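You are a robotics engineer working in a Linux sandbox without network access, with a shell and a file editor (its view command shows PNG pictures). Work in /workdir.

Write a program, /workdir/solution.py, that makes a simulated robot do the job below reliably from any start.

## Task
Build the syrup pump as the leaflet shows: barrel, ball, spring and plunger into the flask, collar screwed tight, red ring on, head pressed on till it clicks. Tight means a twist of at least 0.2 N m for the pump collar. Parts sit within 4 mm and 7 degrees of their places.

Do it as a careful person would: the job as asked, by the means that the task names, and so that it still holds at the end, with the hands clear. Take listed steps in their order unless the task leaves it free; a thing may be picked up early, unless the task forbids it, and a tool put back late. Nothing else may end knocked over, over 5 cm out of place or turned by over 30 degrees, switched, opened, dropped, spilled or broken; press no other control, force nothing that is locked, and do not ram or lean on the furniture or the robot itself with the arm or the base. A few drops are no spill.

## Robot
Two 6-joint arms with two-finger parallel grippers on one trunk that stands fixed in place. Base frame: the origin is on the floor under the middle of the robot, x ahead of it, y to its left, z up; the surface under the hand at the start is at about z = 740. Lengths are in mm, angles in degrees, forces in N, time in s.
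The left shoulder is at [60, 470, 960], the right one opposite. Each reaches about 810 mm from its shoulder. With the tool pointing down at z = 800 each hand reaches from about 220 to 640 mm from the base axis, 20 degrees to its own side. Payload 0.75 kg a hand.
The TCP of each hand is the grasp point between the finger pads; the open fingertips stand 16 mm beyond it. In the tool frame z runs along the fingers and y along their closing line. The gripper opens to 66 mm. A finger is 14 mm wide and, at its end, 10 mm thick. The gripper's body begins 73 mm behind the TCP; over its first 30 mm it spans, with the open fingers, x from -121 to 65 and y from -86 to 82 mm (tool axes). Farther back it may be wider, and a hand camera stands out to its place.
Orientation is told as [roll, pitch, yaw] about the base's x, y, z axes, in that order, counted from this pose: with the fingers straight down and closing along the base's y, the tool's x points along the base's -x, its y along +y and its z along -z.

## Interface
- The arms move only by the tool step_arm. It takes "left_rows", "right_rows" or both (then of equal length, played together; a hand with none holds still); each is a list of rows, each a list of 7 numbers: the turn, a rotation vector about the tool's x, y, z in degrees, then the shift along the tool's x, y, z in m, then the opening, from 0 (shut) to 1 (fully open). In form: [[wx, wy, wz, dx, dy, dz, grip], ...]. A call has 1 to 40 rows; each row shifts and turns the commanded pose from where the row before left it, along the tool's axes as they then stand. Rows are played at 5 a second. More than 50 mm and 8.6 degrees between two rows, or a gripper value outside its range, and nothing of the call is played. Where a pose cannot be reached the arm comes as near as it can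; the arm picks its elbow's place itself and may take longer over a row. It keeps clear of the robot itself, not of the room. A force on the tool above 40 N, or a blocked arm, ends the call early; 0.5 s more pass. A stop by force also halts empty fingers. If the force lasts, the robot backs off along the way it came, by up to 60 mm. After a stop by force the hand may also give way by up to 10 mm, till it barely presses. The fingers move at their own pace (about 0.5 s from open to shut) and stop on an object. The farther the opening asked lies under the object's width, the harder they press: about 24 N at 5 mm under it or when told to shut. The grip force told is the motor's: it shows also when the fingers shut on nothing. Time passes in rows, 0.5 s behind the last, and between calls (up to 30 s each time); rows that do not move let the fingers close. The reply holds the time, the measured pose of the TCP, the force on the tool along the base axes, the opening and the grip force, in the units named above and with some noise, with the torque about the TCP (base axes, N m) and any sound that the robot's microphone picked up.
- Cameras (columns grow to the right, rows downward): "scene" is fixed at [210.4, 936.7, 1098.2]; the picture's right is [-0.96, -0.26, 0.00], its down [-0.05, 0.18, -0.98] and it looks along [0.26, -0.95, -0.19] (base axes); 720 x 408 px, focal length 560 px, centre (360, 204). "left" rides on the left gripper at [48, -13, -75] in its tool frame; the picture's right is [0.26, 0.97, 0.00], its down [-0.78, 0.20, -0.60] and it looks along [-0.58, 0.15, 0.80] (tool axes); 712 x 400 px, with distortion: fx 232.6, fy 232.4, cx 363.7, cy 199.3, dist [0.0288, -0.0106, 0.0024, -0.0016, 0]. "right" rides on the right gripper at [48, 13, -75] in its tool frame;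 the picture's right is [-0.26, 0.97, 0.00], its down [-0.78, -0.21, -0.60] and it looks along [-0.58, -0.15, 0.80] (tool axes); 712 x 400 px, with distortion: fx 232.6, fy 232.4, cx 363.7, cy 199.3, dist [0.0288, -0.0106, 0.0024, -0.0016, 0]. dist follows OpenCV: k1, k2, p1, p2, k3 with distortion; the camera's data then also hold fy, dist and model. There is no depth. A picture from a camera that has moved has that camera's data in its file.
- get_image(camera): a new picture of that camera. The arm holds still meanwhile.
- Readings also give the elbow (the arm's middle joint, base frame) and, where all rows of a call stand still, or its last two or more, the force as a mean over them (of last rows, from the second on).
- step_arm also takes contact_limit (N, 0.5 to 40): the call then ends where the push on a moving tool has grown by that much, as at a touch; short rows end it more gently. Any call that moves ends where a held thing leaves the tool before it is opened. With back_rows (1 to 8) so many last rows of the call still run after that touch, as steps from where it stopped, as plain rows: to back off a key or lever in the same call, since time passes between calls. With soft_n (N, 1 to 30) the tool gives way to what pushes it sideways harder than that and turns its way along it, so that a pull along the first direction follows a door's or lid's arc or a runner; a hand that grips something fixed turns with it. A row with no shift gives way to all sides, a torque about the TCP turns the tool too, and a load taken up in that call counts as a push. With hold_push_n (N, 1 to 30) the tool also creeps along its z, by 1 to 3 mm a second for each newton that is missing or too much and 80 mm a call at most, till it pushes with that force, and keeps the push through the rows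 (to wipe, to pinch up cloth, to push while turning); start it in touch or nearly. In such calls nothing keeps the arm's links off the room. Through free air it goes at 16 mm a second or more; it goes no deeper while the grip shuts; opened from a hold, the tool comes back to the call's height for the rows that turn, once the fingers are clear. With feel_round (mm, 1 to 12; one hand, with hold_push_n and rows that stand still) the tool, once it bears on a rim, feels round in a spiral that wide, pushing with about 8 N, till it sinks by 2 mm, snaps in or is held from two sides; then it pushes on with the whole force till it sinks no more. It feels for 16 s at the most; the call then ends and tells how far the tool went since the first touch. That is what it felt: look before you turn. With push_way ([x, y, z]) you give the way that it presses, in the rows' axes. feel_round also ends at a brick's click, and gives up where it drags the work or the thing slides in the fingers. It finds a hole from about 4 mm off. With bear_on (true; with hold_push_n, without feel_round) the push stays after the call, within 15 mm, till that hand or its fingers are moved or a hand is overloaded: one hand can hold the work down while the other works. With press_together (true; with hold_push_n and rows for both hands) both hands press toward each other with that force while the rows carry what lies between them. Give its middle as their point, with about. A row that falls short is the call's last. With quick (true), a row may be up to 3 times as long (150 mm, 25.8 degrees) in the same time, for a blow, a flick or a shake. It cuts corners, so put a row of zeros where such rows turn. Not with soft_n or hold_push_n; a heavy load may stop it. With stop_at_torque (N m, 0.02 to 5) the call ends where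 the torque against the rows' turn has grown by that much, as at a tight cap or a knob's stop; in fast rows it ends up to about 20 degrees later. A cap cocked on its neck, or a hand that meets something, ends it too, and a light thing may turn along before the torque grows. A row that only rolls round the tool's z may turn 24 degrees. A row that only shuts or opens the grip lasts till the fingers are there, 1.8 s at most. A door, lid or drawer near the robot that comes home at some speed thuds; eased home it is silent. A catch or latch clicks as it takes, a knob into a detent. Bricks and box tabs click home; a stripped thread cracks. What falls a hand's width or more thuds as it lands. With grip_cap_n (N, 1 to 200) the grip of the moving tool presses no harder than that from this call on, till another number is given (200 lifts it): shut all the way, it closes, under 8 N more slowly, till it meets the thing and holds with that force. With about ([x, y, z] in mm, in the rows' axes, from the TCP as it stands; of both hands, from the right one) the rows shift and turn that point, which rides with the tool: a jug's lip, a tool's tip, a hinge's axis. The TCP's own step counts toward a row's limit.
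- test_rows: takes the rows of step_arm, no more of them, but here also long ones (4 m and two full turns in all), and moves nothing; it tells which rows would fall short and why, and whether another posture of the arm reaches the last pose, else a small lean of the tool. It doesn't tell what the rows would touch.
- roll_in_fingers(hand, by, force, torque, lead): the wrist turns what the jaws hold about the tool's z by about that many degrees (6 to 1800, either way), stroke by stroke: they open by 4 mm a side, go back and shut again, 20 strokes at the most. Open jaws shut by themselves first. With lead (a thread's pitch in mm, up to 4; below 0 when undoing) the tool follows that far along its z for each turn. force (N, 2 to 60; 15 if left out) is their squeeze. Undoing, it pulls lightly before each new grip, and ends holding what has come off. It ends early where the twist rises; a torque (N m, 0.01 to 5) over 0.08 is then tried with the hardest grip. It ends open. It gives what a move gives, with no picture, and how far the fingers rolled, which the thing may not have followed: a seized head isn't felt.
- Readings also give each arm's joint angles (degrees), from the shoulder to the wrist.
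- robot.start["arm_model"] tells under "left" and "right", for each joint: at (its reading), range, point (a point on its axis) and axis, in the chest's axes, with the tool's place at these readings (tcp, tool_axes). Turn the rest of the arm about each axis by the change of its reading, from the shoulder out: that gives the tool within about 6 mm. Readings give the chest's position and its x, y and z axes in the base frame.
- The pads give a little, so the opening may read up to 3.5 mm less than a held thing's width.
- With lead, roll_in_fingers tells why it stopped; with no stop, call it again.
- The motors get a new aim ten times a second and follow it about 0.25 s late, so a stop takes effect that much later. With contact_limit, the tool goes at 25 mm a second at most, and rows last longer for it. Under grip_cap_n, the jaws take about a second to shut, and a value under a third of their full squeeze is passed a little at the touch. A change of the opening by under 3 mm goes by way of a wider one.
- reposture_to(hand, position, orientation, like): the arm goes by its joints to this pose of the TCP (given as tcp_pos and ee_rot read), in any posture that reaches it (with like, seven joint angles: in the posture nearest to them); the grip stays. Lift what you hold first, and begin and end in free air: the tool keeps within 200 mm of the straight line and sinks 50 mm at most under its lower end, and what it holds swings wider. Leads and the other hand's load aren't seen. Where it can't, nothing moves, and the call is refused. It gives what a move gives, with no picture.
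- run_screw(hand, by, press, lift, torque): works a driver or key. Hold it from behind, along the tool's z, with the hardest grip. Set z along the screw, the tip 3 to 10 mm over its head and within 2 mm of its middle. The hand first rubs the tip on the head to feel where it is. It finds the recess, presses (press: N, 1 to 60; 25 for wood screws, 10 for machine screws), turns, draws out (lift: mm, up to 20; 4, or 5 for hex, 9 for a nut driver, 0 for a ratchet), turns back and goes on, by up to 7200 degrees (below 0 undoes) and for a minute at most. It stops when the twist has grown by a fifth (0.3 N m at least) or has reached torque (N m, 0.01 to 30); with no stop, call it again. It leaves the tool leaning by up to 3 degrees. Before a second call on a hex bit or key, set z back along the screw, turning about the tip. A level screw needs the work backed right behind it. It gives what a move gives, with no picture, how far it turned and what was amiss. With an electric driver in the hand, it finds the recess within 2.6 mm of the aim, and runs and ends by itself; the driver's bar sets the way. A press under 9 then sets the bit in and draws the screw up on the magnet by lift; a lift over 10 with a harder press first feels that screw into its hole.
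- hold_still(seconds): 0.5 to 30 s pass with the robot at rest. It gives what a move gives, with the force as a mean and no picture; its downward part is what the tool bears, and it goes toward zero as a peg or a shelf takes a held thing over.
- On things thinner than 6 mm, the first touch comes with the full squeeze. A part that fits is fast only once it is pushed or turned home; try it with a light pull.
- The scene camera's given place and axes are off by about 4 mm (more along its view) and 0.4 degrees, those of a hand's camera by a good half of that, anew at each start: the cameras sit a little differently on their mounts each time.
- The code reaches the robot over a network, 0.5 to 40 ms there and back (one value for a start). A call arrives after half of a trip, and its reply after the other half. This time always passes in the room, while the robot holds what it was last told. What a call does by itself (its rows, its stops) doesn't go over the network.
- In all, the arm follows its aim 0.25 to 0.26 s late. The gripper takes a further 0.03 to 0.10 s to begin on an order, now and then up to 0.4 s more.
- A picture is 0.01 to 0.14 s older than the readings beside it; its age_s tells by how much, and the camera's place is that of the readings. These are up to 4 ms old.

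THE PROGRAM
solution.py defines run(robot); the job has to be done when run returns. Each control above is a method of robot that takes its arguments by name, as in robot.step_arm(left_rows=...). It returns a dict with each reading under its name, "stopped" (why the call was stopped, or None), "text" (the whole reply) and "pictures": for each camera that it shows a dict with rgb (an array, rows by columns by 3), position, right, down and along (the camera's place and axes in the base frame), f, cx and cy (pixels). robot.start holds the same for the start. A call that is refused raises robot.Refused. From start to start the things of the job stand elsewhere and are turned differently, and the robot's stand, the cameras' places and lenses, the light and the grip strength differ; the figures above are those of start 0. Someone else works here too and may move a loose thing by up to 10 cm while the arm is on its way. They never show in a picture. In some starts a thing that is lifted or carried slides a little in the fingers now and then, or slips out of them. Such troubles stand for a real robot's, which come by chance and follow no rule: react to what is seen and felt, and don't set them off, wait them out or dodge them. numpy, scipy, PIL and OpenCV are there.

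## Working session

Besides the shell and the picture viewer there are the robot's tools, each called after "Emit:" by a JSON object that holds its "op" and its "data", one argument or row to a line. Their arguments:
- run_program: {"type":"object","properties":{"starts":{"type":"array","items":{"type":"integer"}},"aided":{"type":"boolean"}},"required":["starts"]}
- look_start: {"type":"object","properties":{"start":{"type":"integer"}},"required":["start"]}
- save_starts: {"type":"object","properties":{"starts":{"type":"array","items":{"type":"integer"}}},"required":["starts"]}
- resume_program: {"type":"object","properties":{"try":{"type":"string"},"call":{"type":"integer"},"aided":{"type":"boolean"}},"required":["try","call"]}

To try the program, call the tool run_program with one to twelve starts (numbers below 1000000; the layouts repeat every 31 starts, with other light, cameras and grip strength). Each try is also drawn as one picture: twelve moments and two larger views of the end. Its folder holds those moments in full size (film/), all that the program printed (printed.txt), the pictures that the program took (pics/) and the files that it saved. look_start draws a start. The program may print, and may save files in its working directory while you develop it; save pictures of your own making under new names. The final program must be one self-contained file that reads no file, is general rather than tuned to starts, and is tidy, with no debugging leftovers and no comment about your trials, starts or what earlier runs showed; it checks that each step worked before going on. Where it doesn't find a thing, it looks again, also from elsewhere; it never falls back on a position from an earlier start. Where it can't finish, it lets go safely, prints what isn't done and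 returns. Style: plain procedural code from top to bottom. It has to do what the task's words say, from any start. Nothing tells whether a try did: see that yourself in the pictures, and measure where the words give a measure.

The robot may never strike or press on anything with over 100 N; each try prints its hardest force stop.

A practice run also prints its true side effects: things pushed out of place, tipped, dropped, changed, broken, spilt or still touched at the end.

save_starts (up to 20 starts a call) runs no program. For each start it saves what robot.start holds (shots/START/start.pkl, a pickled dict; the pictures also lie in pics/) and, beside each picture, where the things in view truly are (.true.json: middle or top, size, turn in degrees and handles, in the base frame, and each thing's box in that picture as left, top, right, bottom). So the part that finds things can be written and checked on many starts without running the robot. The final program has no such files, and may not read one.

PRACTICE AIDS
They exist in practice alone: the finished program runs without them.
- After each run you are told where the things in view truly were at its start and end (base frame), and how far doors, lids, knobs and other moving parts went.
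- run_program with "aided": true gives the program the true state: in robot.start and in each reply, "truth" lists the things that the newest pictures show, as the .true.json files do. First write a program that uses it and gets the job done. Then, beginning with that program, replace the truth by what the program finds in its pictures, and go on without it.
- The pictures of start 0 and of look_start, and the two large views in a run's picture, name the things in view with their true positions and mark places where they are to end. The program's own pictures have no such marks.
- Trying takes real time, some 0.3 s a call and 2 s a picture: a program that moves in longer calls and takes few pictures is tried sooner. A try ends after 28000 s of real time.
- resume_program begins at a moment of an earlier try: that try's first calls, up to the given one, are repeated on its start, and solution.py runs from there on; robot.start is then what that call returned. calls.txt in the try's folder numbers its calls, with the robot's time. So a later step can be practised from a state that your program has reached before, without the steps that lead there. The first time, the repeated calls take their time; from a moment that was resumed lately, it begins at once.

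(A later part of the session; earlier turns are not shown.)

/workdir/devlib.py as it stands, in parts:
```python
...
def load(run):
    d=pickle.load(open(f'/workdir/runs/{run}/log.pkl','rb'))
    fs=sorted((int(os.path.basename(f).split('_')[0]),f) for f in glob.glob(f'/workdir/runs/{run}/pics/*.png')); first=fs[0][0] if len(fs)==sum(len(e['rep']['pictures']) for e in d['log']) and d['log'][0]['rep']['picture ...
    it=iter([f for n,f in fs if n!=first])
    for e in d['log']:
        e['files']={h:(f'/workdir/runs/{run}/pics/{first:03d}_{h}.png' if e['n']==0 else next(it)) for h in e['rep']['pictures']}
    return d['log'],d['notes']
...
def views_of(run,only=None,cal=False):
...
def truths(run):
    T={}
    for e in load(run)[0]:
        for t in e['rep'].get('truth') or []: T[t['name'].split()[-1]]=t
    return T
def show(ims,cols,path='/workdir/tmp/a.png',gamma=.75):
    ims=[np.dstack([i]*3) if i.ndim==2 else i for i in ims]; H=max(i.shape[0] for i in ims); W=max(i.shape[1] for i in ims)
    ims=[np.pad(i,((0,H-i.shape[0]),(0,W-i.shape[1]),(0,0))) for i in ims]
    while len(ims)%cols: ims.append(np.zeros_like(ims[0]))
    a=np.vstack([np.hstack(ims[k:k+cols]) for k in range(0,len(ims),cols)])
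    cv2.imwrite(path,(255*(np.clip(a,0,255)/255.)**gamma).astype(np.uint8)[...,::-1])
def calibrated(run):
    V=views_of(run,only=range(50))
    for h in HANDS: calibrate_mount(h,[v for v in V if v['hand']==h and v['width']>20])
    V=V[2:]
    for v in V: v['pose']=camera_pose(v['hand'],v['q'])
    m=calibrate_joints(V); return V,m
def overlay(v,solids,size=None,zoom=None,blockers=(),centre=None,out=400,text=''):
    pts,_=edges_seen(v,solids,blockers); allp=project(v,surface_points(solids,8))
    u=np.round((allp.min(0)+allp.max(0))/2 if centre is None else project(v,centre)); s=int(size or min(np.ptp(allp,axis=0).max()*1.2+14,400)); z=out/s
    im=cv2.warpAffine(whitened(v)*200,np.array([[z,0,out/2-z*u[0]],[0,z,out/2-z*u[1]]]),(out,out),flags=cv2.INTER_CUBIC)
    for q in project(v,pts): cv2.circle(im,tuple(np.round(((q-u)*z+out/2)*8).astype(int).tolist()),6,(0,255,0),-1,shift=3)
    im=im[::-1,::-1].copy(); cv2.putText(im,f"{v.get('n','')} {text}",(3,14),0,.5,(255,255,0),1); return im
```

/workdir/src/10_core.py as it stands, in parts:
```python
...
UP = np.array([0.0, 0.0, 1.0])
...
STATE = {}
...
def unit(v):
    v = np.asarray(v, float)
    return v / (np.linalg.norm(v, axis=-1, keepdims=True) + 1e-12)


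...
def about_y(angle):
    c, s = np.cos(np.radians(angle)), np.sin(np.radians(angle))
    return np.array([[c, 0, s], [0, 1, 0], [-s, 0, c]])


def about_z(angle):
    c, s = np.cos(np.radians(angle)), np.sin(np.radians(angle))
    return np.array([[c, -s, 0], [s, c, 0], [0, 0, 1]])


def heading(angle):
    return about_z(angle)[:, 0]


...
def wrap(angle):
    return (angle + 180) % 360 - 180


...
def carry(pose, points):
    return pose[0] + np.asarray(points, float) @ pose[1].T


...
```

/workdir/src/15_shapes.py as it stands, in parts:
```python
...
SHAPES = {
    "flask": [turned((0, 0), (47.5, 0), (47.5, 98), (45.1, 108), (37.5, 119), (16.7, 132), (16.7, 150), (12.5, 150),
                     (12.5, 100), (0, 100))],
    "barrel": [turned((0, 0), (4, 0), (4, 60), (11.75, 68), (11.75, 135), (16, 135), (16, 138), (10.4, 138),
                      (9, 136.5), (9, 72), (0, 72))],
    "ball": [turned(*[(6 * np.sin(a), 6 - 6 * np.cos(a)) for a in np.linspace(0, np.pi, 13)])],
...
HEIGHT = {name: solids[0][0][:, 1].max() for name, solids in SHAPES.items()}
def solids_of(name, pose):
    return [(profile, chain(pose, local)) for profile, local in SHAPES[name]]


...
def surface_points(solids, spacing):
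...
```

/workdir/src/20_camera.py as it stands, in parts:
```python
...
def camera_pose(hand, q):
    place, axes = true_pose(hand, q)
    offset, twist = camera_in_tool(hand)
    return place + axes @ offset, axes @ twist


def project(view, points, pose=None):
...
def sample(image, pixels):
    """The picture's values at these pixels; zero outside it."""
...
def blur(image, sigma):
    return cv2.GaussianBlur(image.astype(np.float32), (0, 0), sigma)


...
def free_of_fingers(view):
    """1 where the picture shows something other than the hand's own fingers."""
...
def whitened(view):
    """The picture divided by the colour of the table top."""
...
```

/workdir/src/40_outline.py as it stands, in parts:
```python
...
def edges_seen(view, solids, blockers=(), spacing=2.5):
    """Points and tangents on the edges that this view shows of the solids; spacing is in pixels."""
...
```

Emit:
{"op": "run_program", "data": {
  "starts": [53,54,55,56,57,58,59,60,61],
  "aided": true
}}

```text
start 53: the program ran to its end; ended at 61 s after 48 calls; force stops 0; side effects: none; picture: runs/025_start53/film.png
truly, at the start (base frame, mm): syrup flask middle [393.0, 208.0, 815.0], turned 156.0 degrees; pump barrel middle [544.0, -181.0, 760.0], turned -101.0 degrees; valve ball middle [484.0, -261.0, 754.0], turned 21.0 degrees; pump spring middle [552.0, -94.0, 763.0], turned 148.0 degrees; pump plunger middle [517.0, -126.0, 785.0], turned -93.0 degrees; portion ring middle [360.0, -6.0, 754.0], turned -157.0 degrees; pump collar middle [461.0, -308.0, 750.0], turned 6.0 degrees; pump head middle [677.0, -151.0, 754.0], turned 1.0 degrees; pump parts board middle [411.0, -126.0, 766.0], turned -93.0 degrees; pump leaflet middle [703.0, 140.0, 873.0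], turned -93.0 degrees
truly, at the end (base frame, mm): syrup flask middle [393.0, 208.0, 815.0], turned 156.0 degrees; pump barrel middle [544.0, -181.0, 760.0], turned -101.0 degrees; valve ball middle [484.0, -261.0, 754.0], turned 21.0 degrees; pump spring middle [552.0, -94.0, 763.0], turned 148.0 degrees; pump plunger middle [517.0, -126.0, 785.0], turned -93.0 degrees; portion ring middle [360.0, -6.0, 754.0], turned -157.0 degrees; pump collar middle [461.0, -308.0, 750.0], turned 6.0 degrees; pump head middle [677.0, -151.0, 754.0], turned 1.0 degrees; pump parts board middle [411.0, -126.0, 766.0], turned -93.0 degrees; scrap tray middle [485.0, 710.0, 755.0], turned -90.0 degrees
cal 0.36845720170563434 [ 403.28 -124.     -2.7 ]

start 54: the program ran to its end; ended at 61 s after 48 calls; force stops 0; side effects: none; picture: runs/025_start54/film.png
truly, at the start (base frame, mm): syrup flask middle [381.0, 134.0, 815.0], turned 107.0 degrees; pump barrel middle [626.0, -60.0, 752.0], turned 45.0 degrees; valve ball middle [301.0, -205.0, 754.0], turned -46.0 degrees; pump spring middle [506.0, -61.0, 763.0], turned 85.0 degrees; pump plunger middle [521.0, -97.0, 785.0], turned -88.0 degrees; portion ring middle [509.0, 148.0, 746.0], turned -75.0 degrees; pump collar middle [540.0, 30.0, 758.0], turned 133.0 degrees; pump head middle [542.0, -205.0, 762.0], turned -30.0 degrees; pump parts board middle [416.0, -105.0, 766.0], turned -88.0 degrees
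truly, at the end (base frame, mm): syrup flask middle [381.0, 134.0, 815.0], turned 107.0 degrees; pump barrel middle [626.0, -60.0, 752.0], turned 45.0 degrees; valve ball middle [301.0, -205.0, 754.0], turned -46.0 degrees; pump spring middle [506.0, -61.0, 763.0], turned 85.0 degrees; pump plunger middle [521.0, -97.0, 785.0], turned -88.0 degrees; portion ring middle [509.0, 148.0, 746.0], turned -75.0 degrees; pump collar middle [540.0, 30.0, 758.0], turned 133.0 degrees; pump head middle [542.0, -205.0, 762.0], turned -30.0 degrees; pump parts board middle [416.0, -105.0, 766.0], turned -88.0 degrees
cal 0.30780049427595896 [ 419.52 -101.39    2.74]

start 55: the program ran to its end; ended at 63 s after 48 calls; force stops 0; side effects: none; picture: runs/025_start55/film.png
truly, at the start (base frame, mm): syrup flask middle [350.0, 299.0, 815.0], turned 158.0 degrees; pump barrel middle [563.0, -46.0, 754.0], turned 64.0 degrees; valve ball middle [307.0, -143.0, 754.0], turned 6.0 degrees; pump spring middle [523.0, 40.0, 763.0], turned 142.0 degrees; pump plunger middle [480.0, -30.0, 785.0], turned -90.0 degrees; portion ring middle [427.0, 182.0, 746.0], turned 119.0 degrees; pump collar middle [509.0, -139.0, 758.0], turned -104.0 degrees; pump head middle [389.0, -40.0, 762.0], turned 95.0 degrees; pump parts board middle [375.0, -35.0, 766.0], turned -90.0 degrees
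truly, at the end (base frame, mm): syrup flask middle [350.0, 299.0, 815.0], turned 158.0 degrees; pump barrel middle [563.0, -46.0, 754.0], turned 64.0 degrees; valve ball middle [307.0, -143.0, 754.0], turned 6.0 degrees; pump spring middle [523.0, 40.0, 763.0], turned 142.0 degrees; pump plunger middle [480.0, -30.0, 785.0], turned -90.0 degrees; portion ring middle [427.0, 182.0, 746.0], turned 119.0 degrees; pump collar middle [509.0, -139.0, 758.0], turned -104.0 degrees; pump head middle [389.0, -40.0, 762.0], turned 95.0 degrees; pump leaflet middle [604.0, 326.0, 873.0], turned -90.0 degrees; pump parts board middle [375.0, -35.0, 766.0], turned -90.0 degrees
cal 0.28846552020390026 [382.46 -29.68   0.57]

start 56: the program ran to its end; ended at 63 s after 48 calls; force stops 0; side effects: none; picture: runs/025_start56/film.png
truly, at the start (base frame, mm): syrup flask middle [555.0, 287.0, 815.0], turned -52.0 degrees; pump barrel middle [575.0, -140.0, 760.0], turned 22.0 degrees; valve ball middle [381.0, 4.0, 754.0], turned 118.0 degrees; pump spring middle [423.0, -44.0, 763.0], turned 96.0 degrees; pump plunger middle [578.0, -28.0, 785.0], turned -87.0 degrees; portion ring middle [455.0, 89.0, 754.0], turned -170.0 degrees; pump collar middle [498.0, -136.0, 758.0], turned -51.0 degrees; pump head middle [549.0, 128.0, 751.0], turned 125.0 degrees; pump parts board middle [473.0, -38.0, 766.0], turned -87.0 degrees
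truly, at the end (base frame, mm): syrup flask middle [555.0, 287.0, 815.0], turned -52.0 degrees; pump barrel middle [575.0, -140.0, 760.0], turned 22.0 degrees; valve ball middle [381.0, 4.0, 754.0], turned 118.0 degrees; pump spring middle [423.0, -44.0, 763.0], turned 96.0 degrees; pump plunger middle [578.0, -28.0, 785.0], turned -87.0 degrees; portion ring middle [455.0, 89.0, 754.0], turned -170.0 degrees; pump collar middle [498.0, -136.0, 758.0], turned -51.0 degrees; pump head middle [549.0, 128.0, 751.0], turned 125.0 degrees
cal 0.3136887209867968 [474.52 -40.     2.39]

start 57: the program ran to its end; ended at 63 s after 48 calls; force stops 0; side effects: none; picture: runs/025_start57/film.png
truly, at the start (base frame, mm): syrup flask middle [407.0, 158.0, 815.0], turned -160.0 degrees; pump barrel middle [453.0, -82.0, 760.0], turned 131.0 degrees; valve ball middle [258.0, -161.0, 754.0], turned -25.0 degrees; pump spring middle [319.0, -176.0, 763.0], turned 148.0 degrees; pump plunger middle [480.0, -130.0, 785.0], turned -90.0 degrees; portion ring middle [317.0, -22.0, 754.0], turned 74.0 degrees; pump collar middle [418.0, 53.0, 750.0], turned 169.0 degrees; pump head middle [392.0, -231.0, 762.0], turned 102.0 degrees; pump parts board middle [375.0, -135.0, 766.0], turned -90.0 degrees; pump leaflet middle [654.0, 197.0, 873.0], turned -92.0 degrees
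truly, at the end (base frame, mm): syrup flask middle [407.0, 158.0, 815.0], turned -160.0 degrees; pump barrel middle [453.0, -82.0, 760.0], turned 131.0 degrees; pump spring middle [319.0, -176.0, 763.0], turned 148.0 degrees; pump plunger middle [480.0, -130.0, 785.0], turned -90.0 degrees; portion ring middle [317.0, -22.0, 754.0], turned 74.0 degrees; pump collar middle [418.0, 53.0, 750.0], turned 169.0 degrees; pump head middle [392.0, -231.0, 762.0], turned 102.0 degrees; pump parts board middle [375.0, -135.0, 766.0], turned -90.0 degrees; pump leaflet middle [654.0, 197.0, 873.0], turned -92.0 degrees; scrap tray middle [435.0, 710.0, 755.0], turned -90.0 degrees
cal 0.28597254076337214 [ 371.97 -134.88    0.2 ]

start 58: the program ran to its end; ended at 62 s after 48 calls; force stops 0; side effects: none; picture: runs/025_start58/film.png
truly, at the start (base frame, mm): syrup flask middle [367.0, 241.0, 815.0], turned 119.0 degrees; pump barrel middle [538.0, 106.0, 752.0], turned -24.0 degrees; valve ball middle [401.0, -269.0, 754.0], turned -44.0 degrees; pump spring middle [256.0, -269.0, 747.0], turned 88.0 degrees; pump plunger middle [539.0, -151.0, 785.0], turned -89.0 degrees; portion ring middle [431.0, 104.0, 746.0], turned 106.0 degrees; pump collar middle [590.0, -143.0, 758.0], turned 40.0 degrees; pump head middle [349.0, 101.0, 754.0], turned -53.0 degrees; pump parts board middle [434.0, -158.0, 766.0], turned -89.0 degrees
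truly, at the end (base frame, mm): syrup flask middle [367.0, 241.0, 815.0], turned 119.0 degrees; pump barrel middle [538.0, 106.0, 752.0], turned -24.0 degrees; valve ball middle [401.0, -269.0, 754.0], turned -44.0 degrees; pump spring middle [256.0, -269.0, 747.0], turned 88.0 degrees; pump plunger middle [539.0, -151.0, 785.0], turned -89.0 degrees; portion ring middle [431.0, 104.0, 746.0], turned 106.0 degrees; pump collar middle [590.0, -143.0, 758.0], turned 40.0 degrees; pump head middle [349.0, 101.0, 754.0], turned -53.0 degrees; pump parts board middle [434.0, -158.0, 766.0], turned -89.0 degrees
cal 0.3744200002709692 [ 434.42 -164.84   -0.32]

start 59: the program ran to its end; ended at 61 s after 48 calls; force stops 0; side effects: none; picture: runs/025_start59/film.png
truly, at the start (base frame, mm): syrup flask middle [347.0, 151.0, 815.0], turned -157.0 degrees; pump barrel middle [383.0, -204.0, 760.0], turned 144.0 degrees; valve ball middle [335.0, -107.0, 754.0], turned -100.0 degrees; pump spring middle [486.0, -175.0, 763.0], turned -39.0 degrees; pump plunger middle [480.0, -130.0, 785.0], turned -90.0 degrees; portion ring middle [360.0, 35.0, 746.0], turned -18.0 degrees; pump collar middle [485.0, 115.0, 750.0], turned 116.0 degrees; pump head middle [402.0, -40.0, 762.0], turned 28.0 degrees; pump leaflet middle [663.0, 197.0, 873.0], turned -92.0 degrees; pump parts board middle [375.0, -135.0, 766.0], turned -90.0 degrees
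truly, at the end (base frame, mm): syrup flask middle [347.0, 151.0, 815.0], turned -157.0 degrees; pump barrel middle [383.0, -204.0, 760.0], turned 144.0 degrees; valve ball middle [335.0, -107.0, 754.0], turned -100.0 degrees; pump spring middle [486.0, -175.0, 763.0], turned -39.0 degrees; pump plunger middle [480.0, -130.0, 785.0], turned -90.0 degrees; portion ring middle [360.0, 35.0, 746.0], turned -18.0 degrees; pump collar middle [485.0, 115.0, 750.0], turned 116.0 degrees; pump head middle [402.0, -40.0, 762.0], turned 28.0 degrees; pump parts board middle [375.0, -135.0, 766.0], turned -90.0 degrees; pump leaflet middle [663.0, 197.0, 873.0], turned -92.0 degrees; scrap tray middle [435.0, 710.0, 755.0], turned -90.0 degrees
cal 0.3234100864447046 [ 371.45 -132.39    0.5 ]

start 60: the program ran to its end; ended at 62 s after 48 calls; force stops 0; side effects: none; picture: runs/025_start60/film.png
truly, at the start (base frame, mm): syrup flask middle [407.0, 275.0, 815.0], turned -26.0 degrees; pump barrel middle [570.0, 25.0, 760.0], turned -70.0 degrees; valve ball middle [622.0, -158.0, 754.0], turned -101.0 degrees; pump spring middle [303.0, -151.0, 755.0], turned -145.0 degrees; pump plunger middle [587.0, -87.0, 785.0], turned -89.0 degrees; portion ring middle [444.0, 27.0, 754.0], turned 81.0 degrees; pump collar middle [566.0, -193.0, 758.0], turned 137.0 degrees; pump head middle [441.0, 124.0, 754.0], turned -102.0 degrees; pump parts board middle [482.0, -93.0, 766.0], turned -89.0 degrees
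truly, at the end (base frame, mm): syrup flask middle [407.0, 275.0, 815.0], turned -26.0 degrees; pump barrel middle [570.0, 25.0, 760.0], turned -70.0 degrees; pump spring middle [303.0, -151.0, 755.0], turned -145.0 degrees; pump plunger middle [587.0, -87.0, 785.0], turned -89.0 degrees; portion ring middle [444.0, 27.0, 754.0], turned 81.0 degrees; pump collar middle [566.0, -193.0, 758.0], turned 137.0 degrees; pump head middle [441.0, 124.0, 754.0], turned -102.0 degrees; pump parts board middle [482.0, -93.0, 766.0], turned -89.0 degrees
cal 0.49300982800488174 [482.08 -93.8    0.95]

start 61: the program ran to its end; ended at 62 s after 48 calls; force stops 0; side effects: none; picture: runs/025_start61/film.png
truly, at the start (base frame, mm): syrup flask middle [513.0, 212.0, 815.0], turned 180.0 degrees; pump barrel middle [485.0, 113.0, 752.0], turned 108.0 degrees; valve ball middle [495.0, -84.0, 754.0], turned 9.0 degrees; pump spring middle [465.0, -185.0, 763.0], turned -40.0 degrees; pump plunger middle [630.0, -80.0, 785.0], turned -90.0 degrees; portion ring middle [592.0, 222.0, 746.0], turned -125.0 degrees; pump collar middle [514.0, -9.0, 758.0], turned 108.0 degrees; pump head middle [491.0, -266.0, 754.0], turned 86.0 degrees; pump parts board middle [525.0, -85.0, 766.0], turned -90.0 degrees
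truly, at the end (base frame, mm): syrup flask middle [513.0, 212.0, 815.0], turned 180.0 degrees; pump barrel middle [485.0, 113.0, 752.0], turned 108.0 degrees; valve ball middle [495.0, -84.0, 754.0], turned 9.0 degrees; pump spring middle [465.0, -185.0, 763.0], turned -40.0 degrees; pump plunger middle [630.0, -80.0, 785.0], turned -90.0 degrees; portion ring middle [592.0, 222.0, 746.0], turned -125.0 degrees; pump collar middle [514.0, -9.0, 758.0], turned 108.0 degrees; pump head middle [491.0, -266.0, 754.0], turned 86.0 degrees; pump parts board middle [525.0, -85.0, 766.0], turned -90.0 degrees
cal 0.2309951753125332 [525.77 -80.77   0.69]
```

```bash
cd /workdir && cat >> devlib.py <<'E'
def run_of(st): return os.path.basename(sorted(glob.glob(f'/workdir/runs/*_start{st}'))[-1])
def x_pose(t,B=None,b=None):
    name=t['name'].split()[-1]; c=np.array(t['centre'],float); d=0
    if b is not None:
        d=B[2]-wrap(b['yaw']+90); c=np.r_[B[:2],0]+about_z(d)@(c-[*b['centre'][:2],0])
    if name=='leaflet': return np.r_[c[:2],740]-96.5*heading(t['yaw']+90+d),about_z(t['yaw']+90+d)
    R=about_z(t['yaw']-90+d)@about_y(t['tilt'] if name!='ball' else 0)
    return c-R@[19.5*(name=='head'),0,HEIGHT[name]/2],R
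def survey_data(st):
    """calibrated survey views and true poses in the believed frame"""
    f=f'/workdir/tmp/ds/{st}.pkl'; run=os.path.basename(sorted(glob.glob(f'/workdir/runs/*_start{st}'))[0])
    if not os.path.exists(f):
        V,m=calibrated(run); os.makedirs('/workdir/tmp/ds',exist_ok=True)
        pickle.dump({k:v for k,v in STATE.items() if k!='reply'},open(f,'wb'))
    V=views_of(run,only=range(50))[2:]; STATE.update(pickle.load(open(f,'rb')))
    for v in V: v['pose']=camera_pose(v['hand'],v['q'])
    T=truths(run); STATE['things']={}
    return V,{n:x_pose(T[n],STATE['board'],T['board']) for n in T if n in SHAPES or n=='leaflet'}
E
cat > tmp/d0.py <<'E'
from devlib import *
for st in range(31+int(sys.argv[1]),62,2): survey_data(st)
E
(./py tmp/d0.py 0 & ./py tmp/d0.py 1; wait); cat > tmp/d1.py <<'E'
from devlib import *
V,T=survey_data(int(sys.argv[1]))
show([cv2.resize(whitened(v)*200,None,fx=.7,fy=.7,interpolation=cv2.INTER_AREA) for v in V if v['width']<10],4,gamma=1)
E
./py tmp/d1.py 46
```

```text
(no output)
```

View /workdir/tmp/a.png

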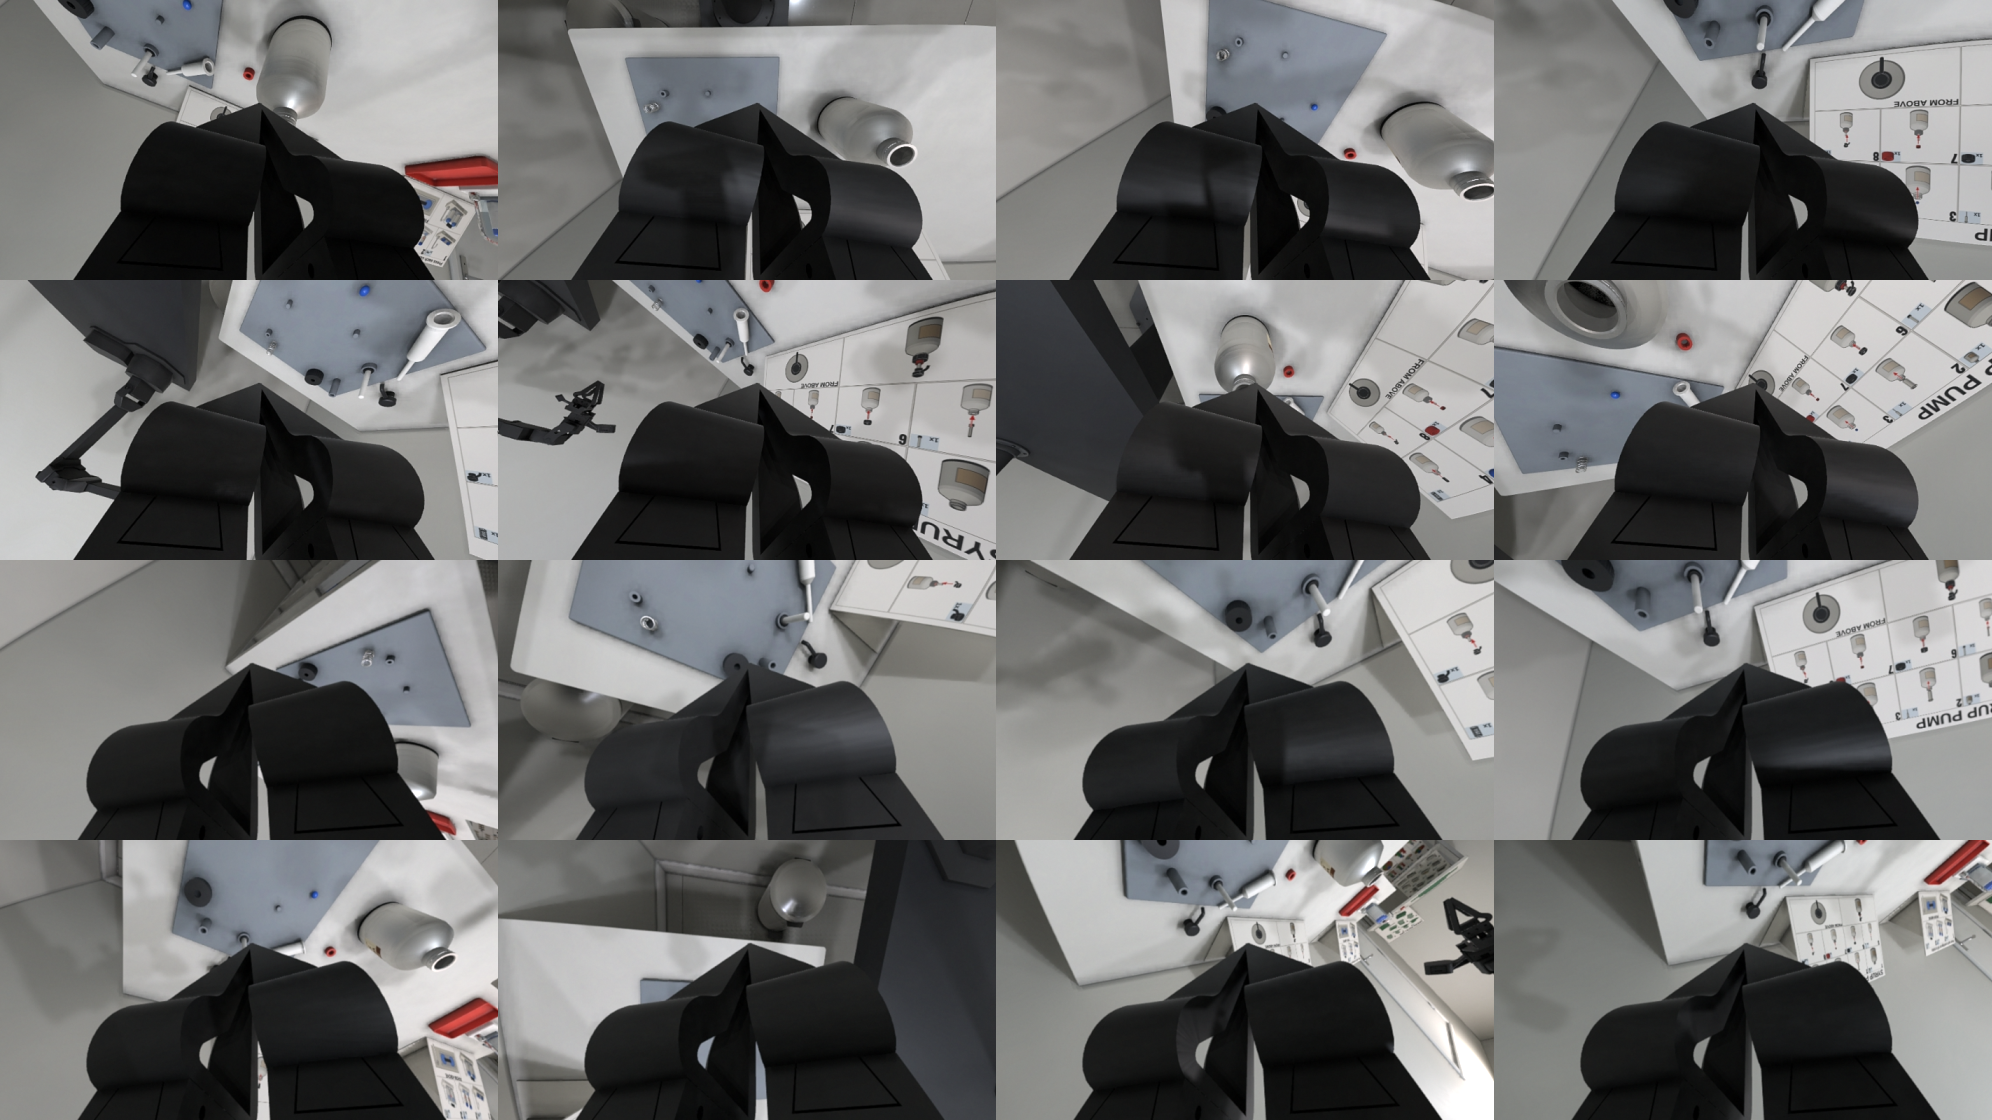

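```bash
cd /workdir && cat > tmp/d2.py <<'E'
from devlib import *
name=sys.argv[1]; ims=[]; per=int(sys.argv[2]); out=int(sys.argv[3])
for st in eval(sys.argv[5]) if len(sys.argv)>5 else range(31,62):
    V,T=survey_data(st); S=solids_of(name,T[name]); c=carry(T[name],(0,0,HEIGHT[name]/2))
    B=[s for n in T if n not in(name,'leaflet') for s in solids_of(n,T[n])]
    sc=[len(edges_seen(v,S,B)[0]) if v['width']<10 else 0 for v in V]; n=sum(s>.3*max(sc) for s in sc)
    for k in np.argsort(sc)[::-1][:per]:
        v=V[k]; u=project(v,c); s=np.ptp(project(v,surface_points(S,8)),axis=0).max()*1.3+24; z=out/s
        im=cv2.warpAffine(whitened(v)*200,np.array([[z,0,out/2-z*u[0]],[0,z,out/2-z*u[1]]]),(out,out),flags=cv2.INTER_CUBIC)[::-1,::-1].copy()
        cv2.putText(im,f'{st} n{n} s{int(s)}',(2,11),0,.38,(255,255,0),1); ims.append(im)
show(ims,int(sys.argv[4]),gamma=1)
E
./py tmp/d2.py spring 3 120 15; cp tmp/a.png tmp/b.png; ./py tmp/d2.py barrel 2 170 10
```

```text
(no output)
```

View /workdir/tmp/b.png

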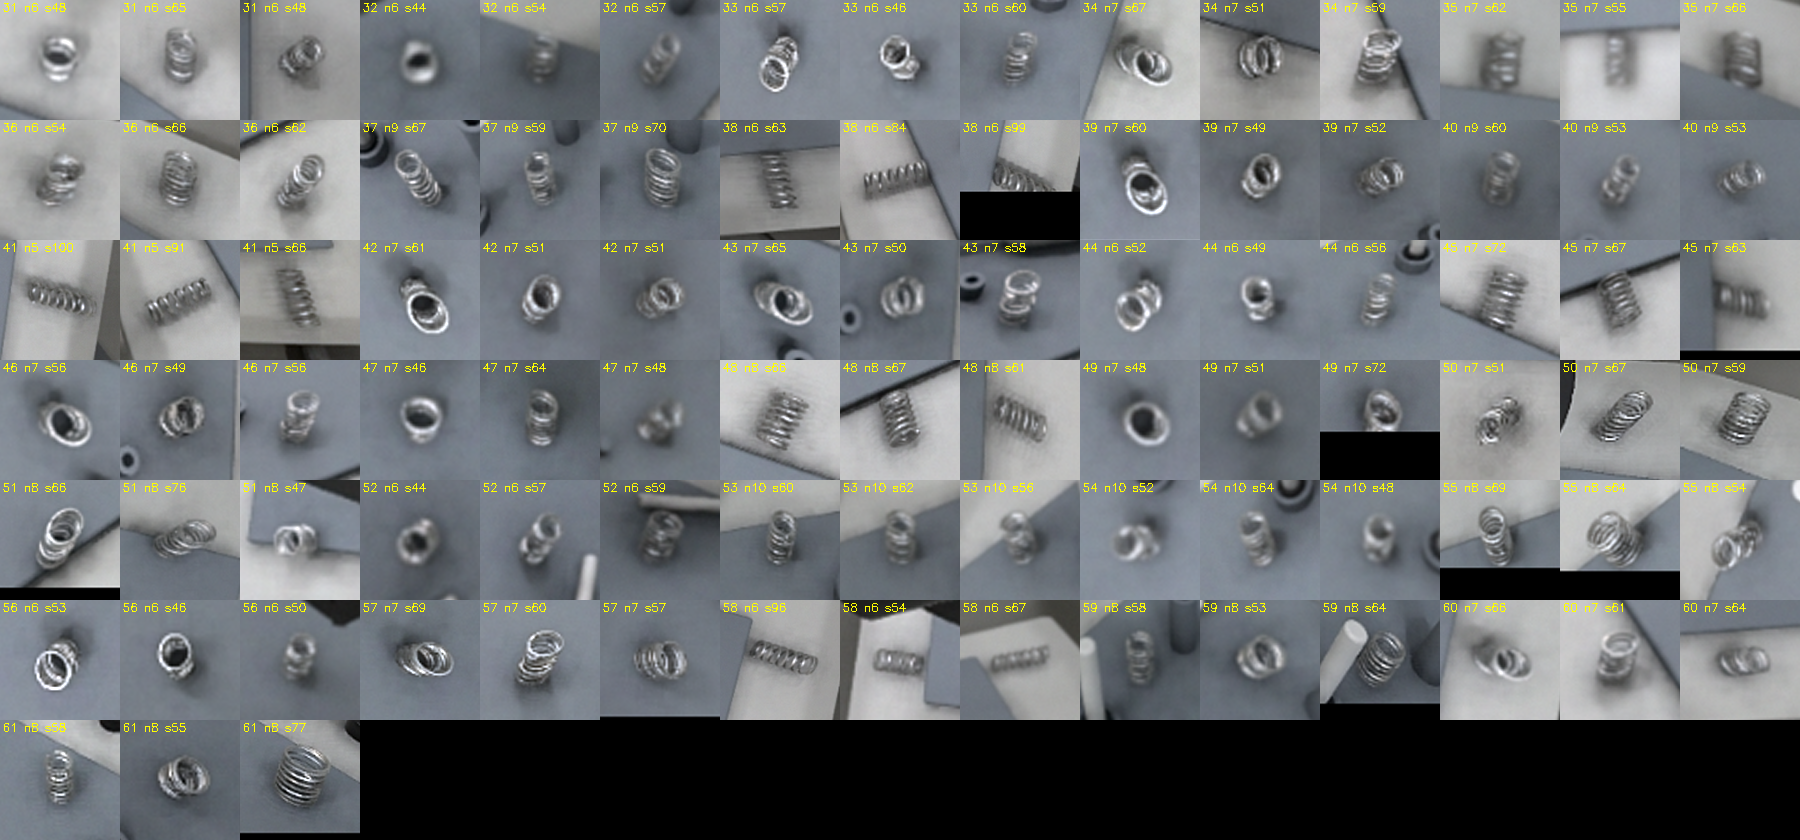

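View /workdir/tmp/a.png

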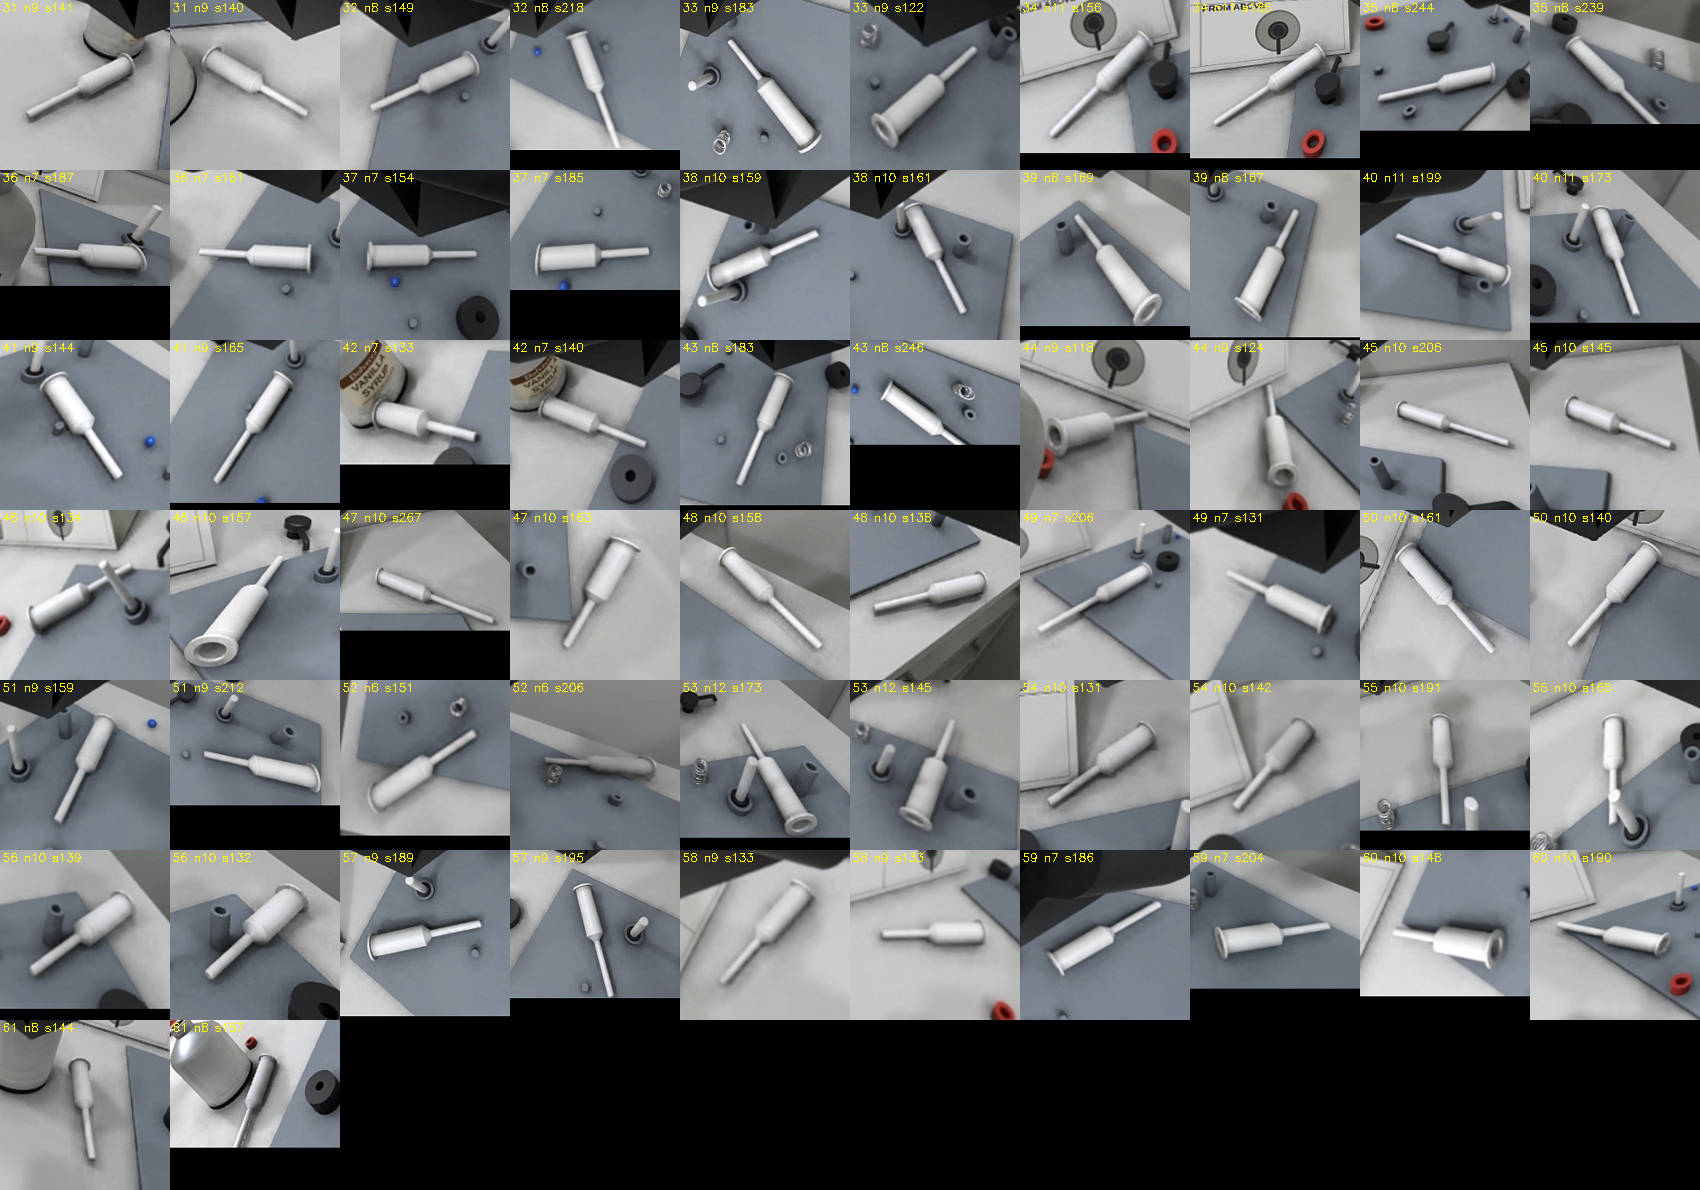

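```bash
cd /workdir && cat > tmp/d3.py <<'E'
from devlib import *
import time,warnings; warnings.simplefilter('ignore')
ims=[]
xs,ys=np.arange(760,190,-2.),np.arange(440,-460,-2.)
def fuse(V,imgs,z,q=50):
    G=np.stack(np.meshgrid(xs,ys,[z],indexing='ij'),-1)[:,:,0]; A=[]
    for v,im in zip(V,imgs):
        u=project(v,G); a=sample(im,u); a[sample(free_of_fingers(v),u)<.99]=np.nan; A.append(a)
    A=np.sort(A,0); n=(~np.isnan(A)).sum(0); k=np.maximum(((n-1)*q/100).astype(int),0)
    return np.nan_to_num(np.take_along_axis(A,k[None],0)[0]),n
for st in eval(sys.argv[1]):
    V,T=survey_data(st); V=[v for v in V if v['width']<10]; t=time.time()
    W=[whitened(v) for v in V]; a,n=fuse(V,W,756)
    tex=[]
    for w in W:
        g=np.sqrt(w.mean(2)+.02); gx=cv2.Sobel(g,-1,1,0)/8; gy=cv2.Sobel(g,-1,0,1)/8
        xx,yy,xy=blur(gx*gx,3),blur(gy*gy,3),blur(gx*gy,3); tex.append(np.sqrt(np.maximum((xx+yy)/2-np.hypot((xx-yy)/2,xy),0)))
    b,n=fuse(V,tex,756,30); b=np.dstack([b*12000]*3); u=carry(T['spring'],(0,0,15)); cv2.circle(b,(int((440-u[1])/2),int((760-u[0])/2)),14,(255,0,0),1)
    ims+=[a*200,b]; print(time.time()-t)
show(ims,4,gamma=1)
E
./py tmp/d3.py "[34,35,44,47,50,54,58,61]"
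```

```text
0.8066580295562744
0.7405271530151367
0.6954305171966553
0.873384952545166
0.7726528644561768
0.8168768882751465
0.7344236373901367
0.7909080982208252
```

View /workdir/tmp/a.png

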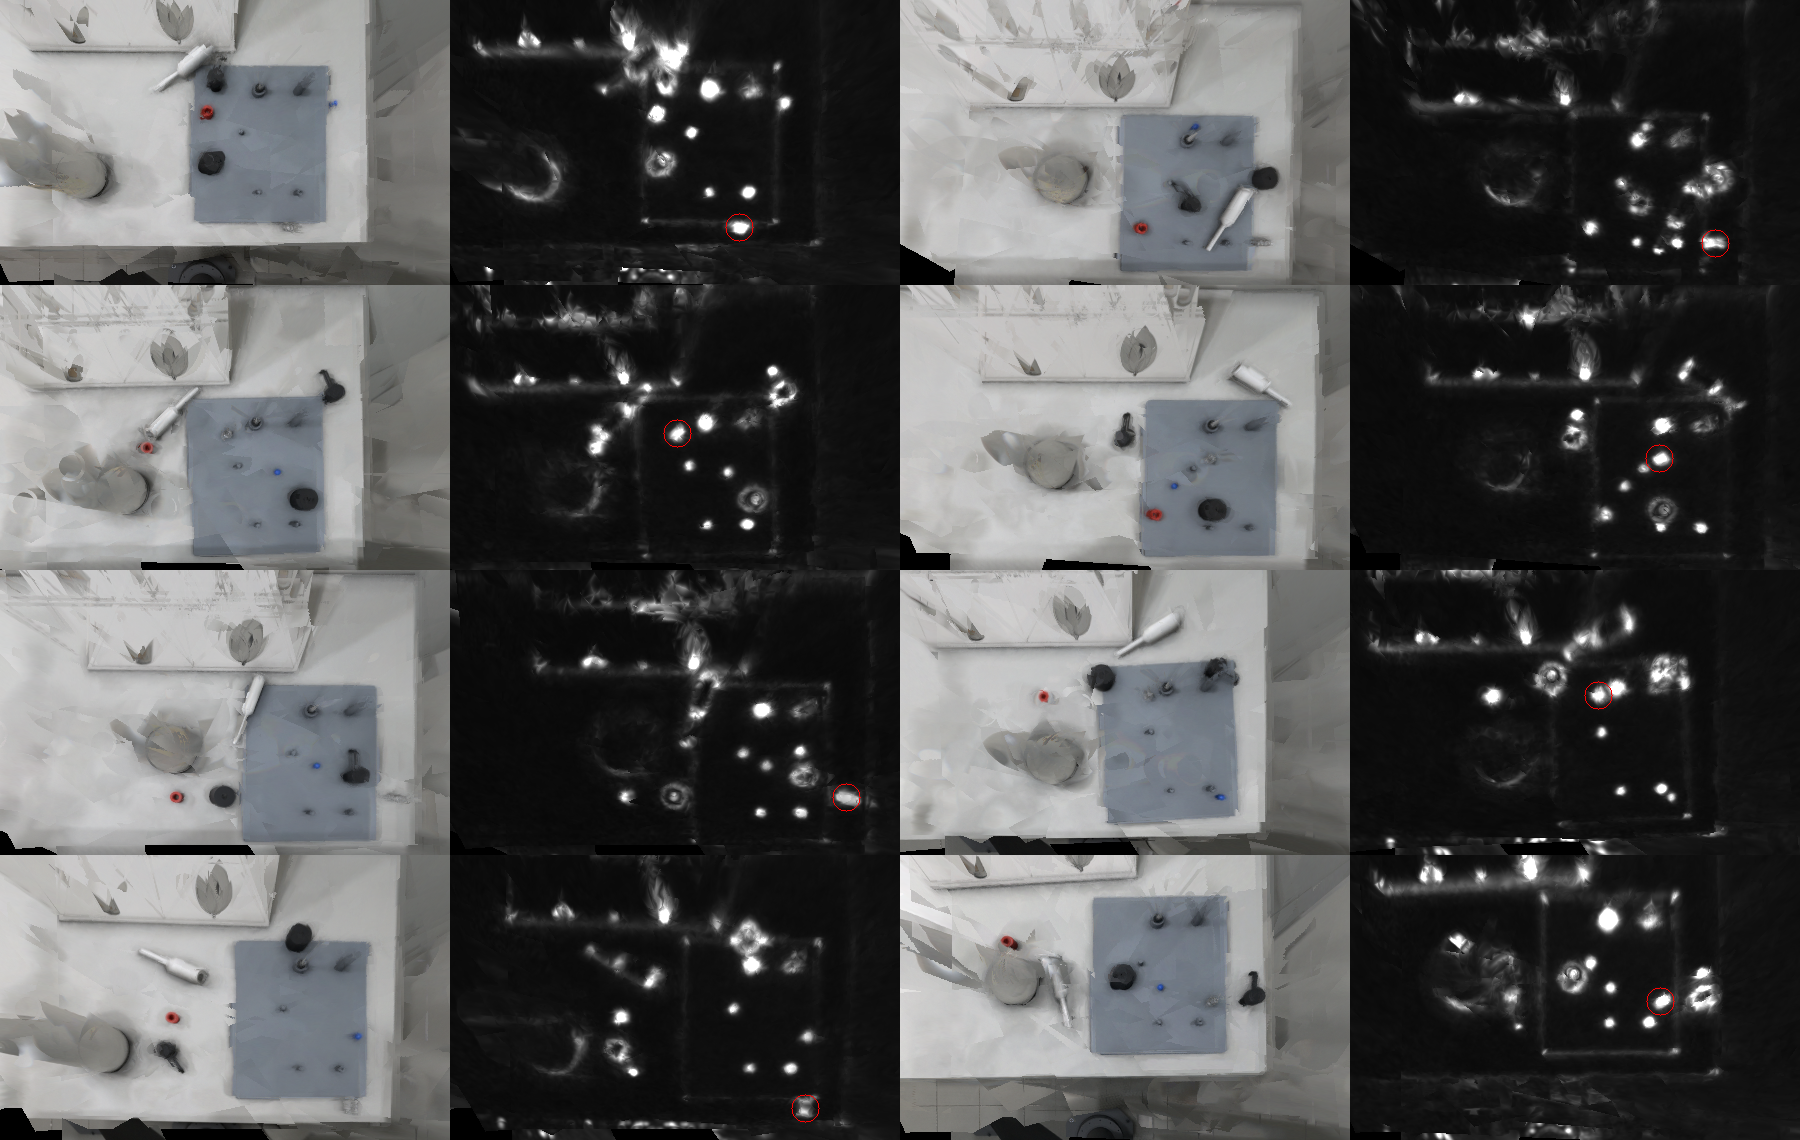

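```bash
cd /workdir && cat > tmp/d4.py <<'E'
from devlib import *
import warnings; warnings.simplefilter('ignore')
ims=[]
def fuse(V,G,ok=None):
    A=[]
    for v in V:
        u=project(v,G); a=sample(whitened(v),u); a[sample(free_of_fingers(v),u)<.99]=np.nan
        if ok is not None: a[~ok(v)]=np.nan
        A.append(a)
    return np.nan_to_num(np.nanmedian(A,0))*200
for st in (44,57):
    V,T=survey_data(st); V=[v for v in V if v['width']<10]
    s,y=np.meshgrid(np.arange(350,-30,-1.),np.arange(250,-250,-1.),indexing='ij'); k=unit([193,265])
    G=carry(T['leaflet'],np.stack([s*k[0],y,s*k[1]],-1)); im=fuse(V,G)
    for a in range(0,351,50): im[350-a,:8]=(255,0,0)
    for a in range(-200,201,50): im[-8:,250-a]=(255,0,0)
    ims.append(cv2.resize(im,None,fx=1.6,fy=1.6))
rows=[]
for st in (31,32,33,38,44,46,52,61):
    V,T=survey_data(st); V=[v for v in V if v['width']<10]
    z,a=np.meshgrid(np.arange(100,-5,-1.),np.radians(np.arange(-180,180,.9)),indexing='ij'); N=np.stack([np.cos(a),np.sin(a),0*a],-1)
    G=carry(T['flask'],47.5*N+z[...,None]*UP); N=N@T['flask'][1].T
    im=fuse(V,G,lambda v:(unit(v['pose'][0]-G)*N).sum(-1)>.25); im[:,200]=(0,255,0); rows.append(im)
ims.append(np.vstack([np.hstack(rows[k:k+2]) for k in range(0,8,2)]))
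c=[]
for st,name in((56,'head'),(49,'head'),(37,'ring'),(35,'collar')):
    V,T=survey_data(st); print(truths(run_of(st))[name]); S=solids_of(name,T[name]); sc=[len(edges_seen(v,S)[0]) if v['width']<10 else 0 for v in V]
    c.append(np.hstack([overlay(V[k],S,out=150) for k in np.argsort(sc)[::-1][:5]]))
ims.append(np.vstack(c))
show(ims,2,gamma=1)
E
./py tmp/d4.py
```

```text
{'name': 'pump head', 'centre': [549.0, 128.0, 751.0], 'size': [32.0, 71.0, 29.0], 'yaw': 125.0, 'tilt': 74, 'foot_top_z': [725.0, 776.0]}
{'name': 'pump head', 'centre': [472.0, -281.0, 754.0], 'size': [32.0, 71.0, 29.0], 'yaw': 107.0, 'tilt': 180, 'foot_top_z': [740.0, 769.0]}
{'name': 'portion ring', 'centre': [339.0, 64.0, 752.0], 'size': [22.0, 22.0, 13.0], 'yaw': 64.0, 'tilt': 38, 'foot_top_z': [738.0, 766.0]}
{'name': 'pump collar', 'centre': [405.0, -287.0, 754.0], 'size': [43.0, 43.0, 20.0], 'yaw': -53.0, 'tilt': 13, 'foot_top_z': [738.0, 771.0]}
```

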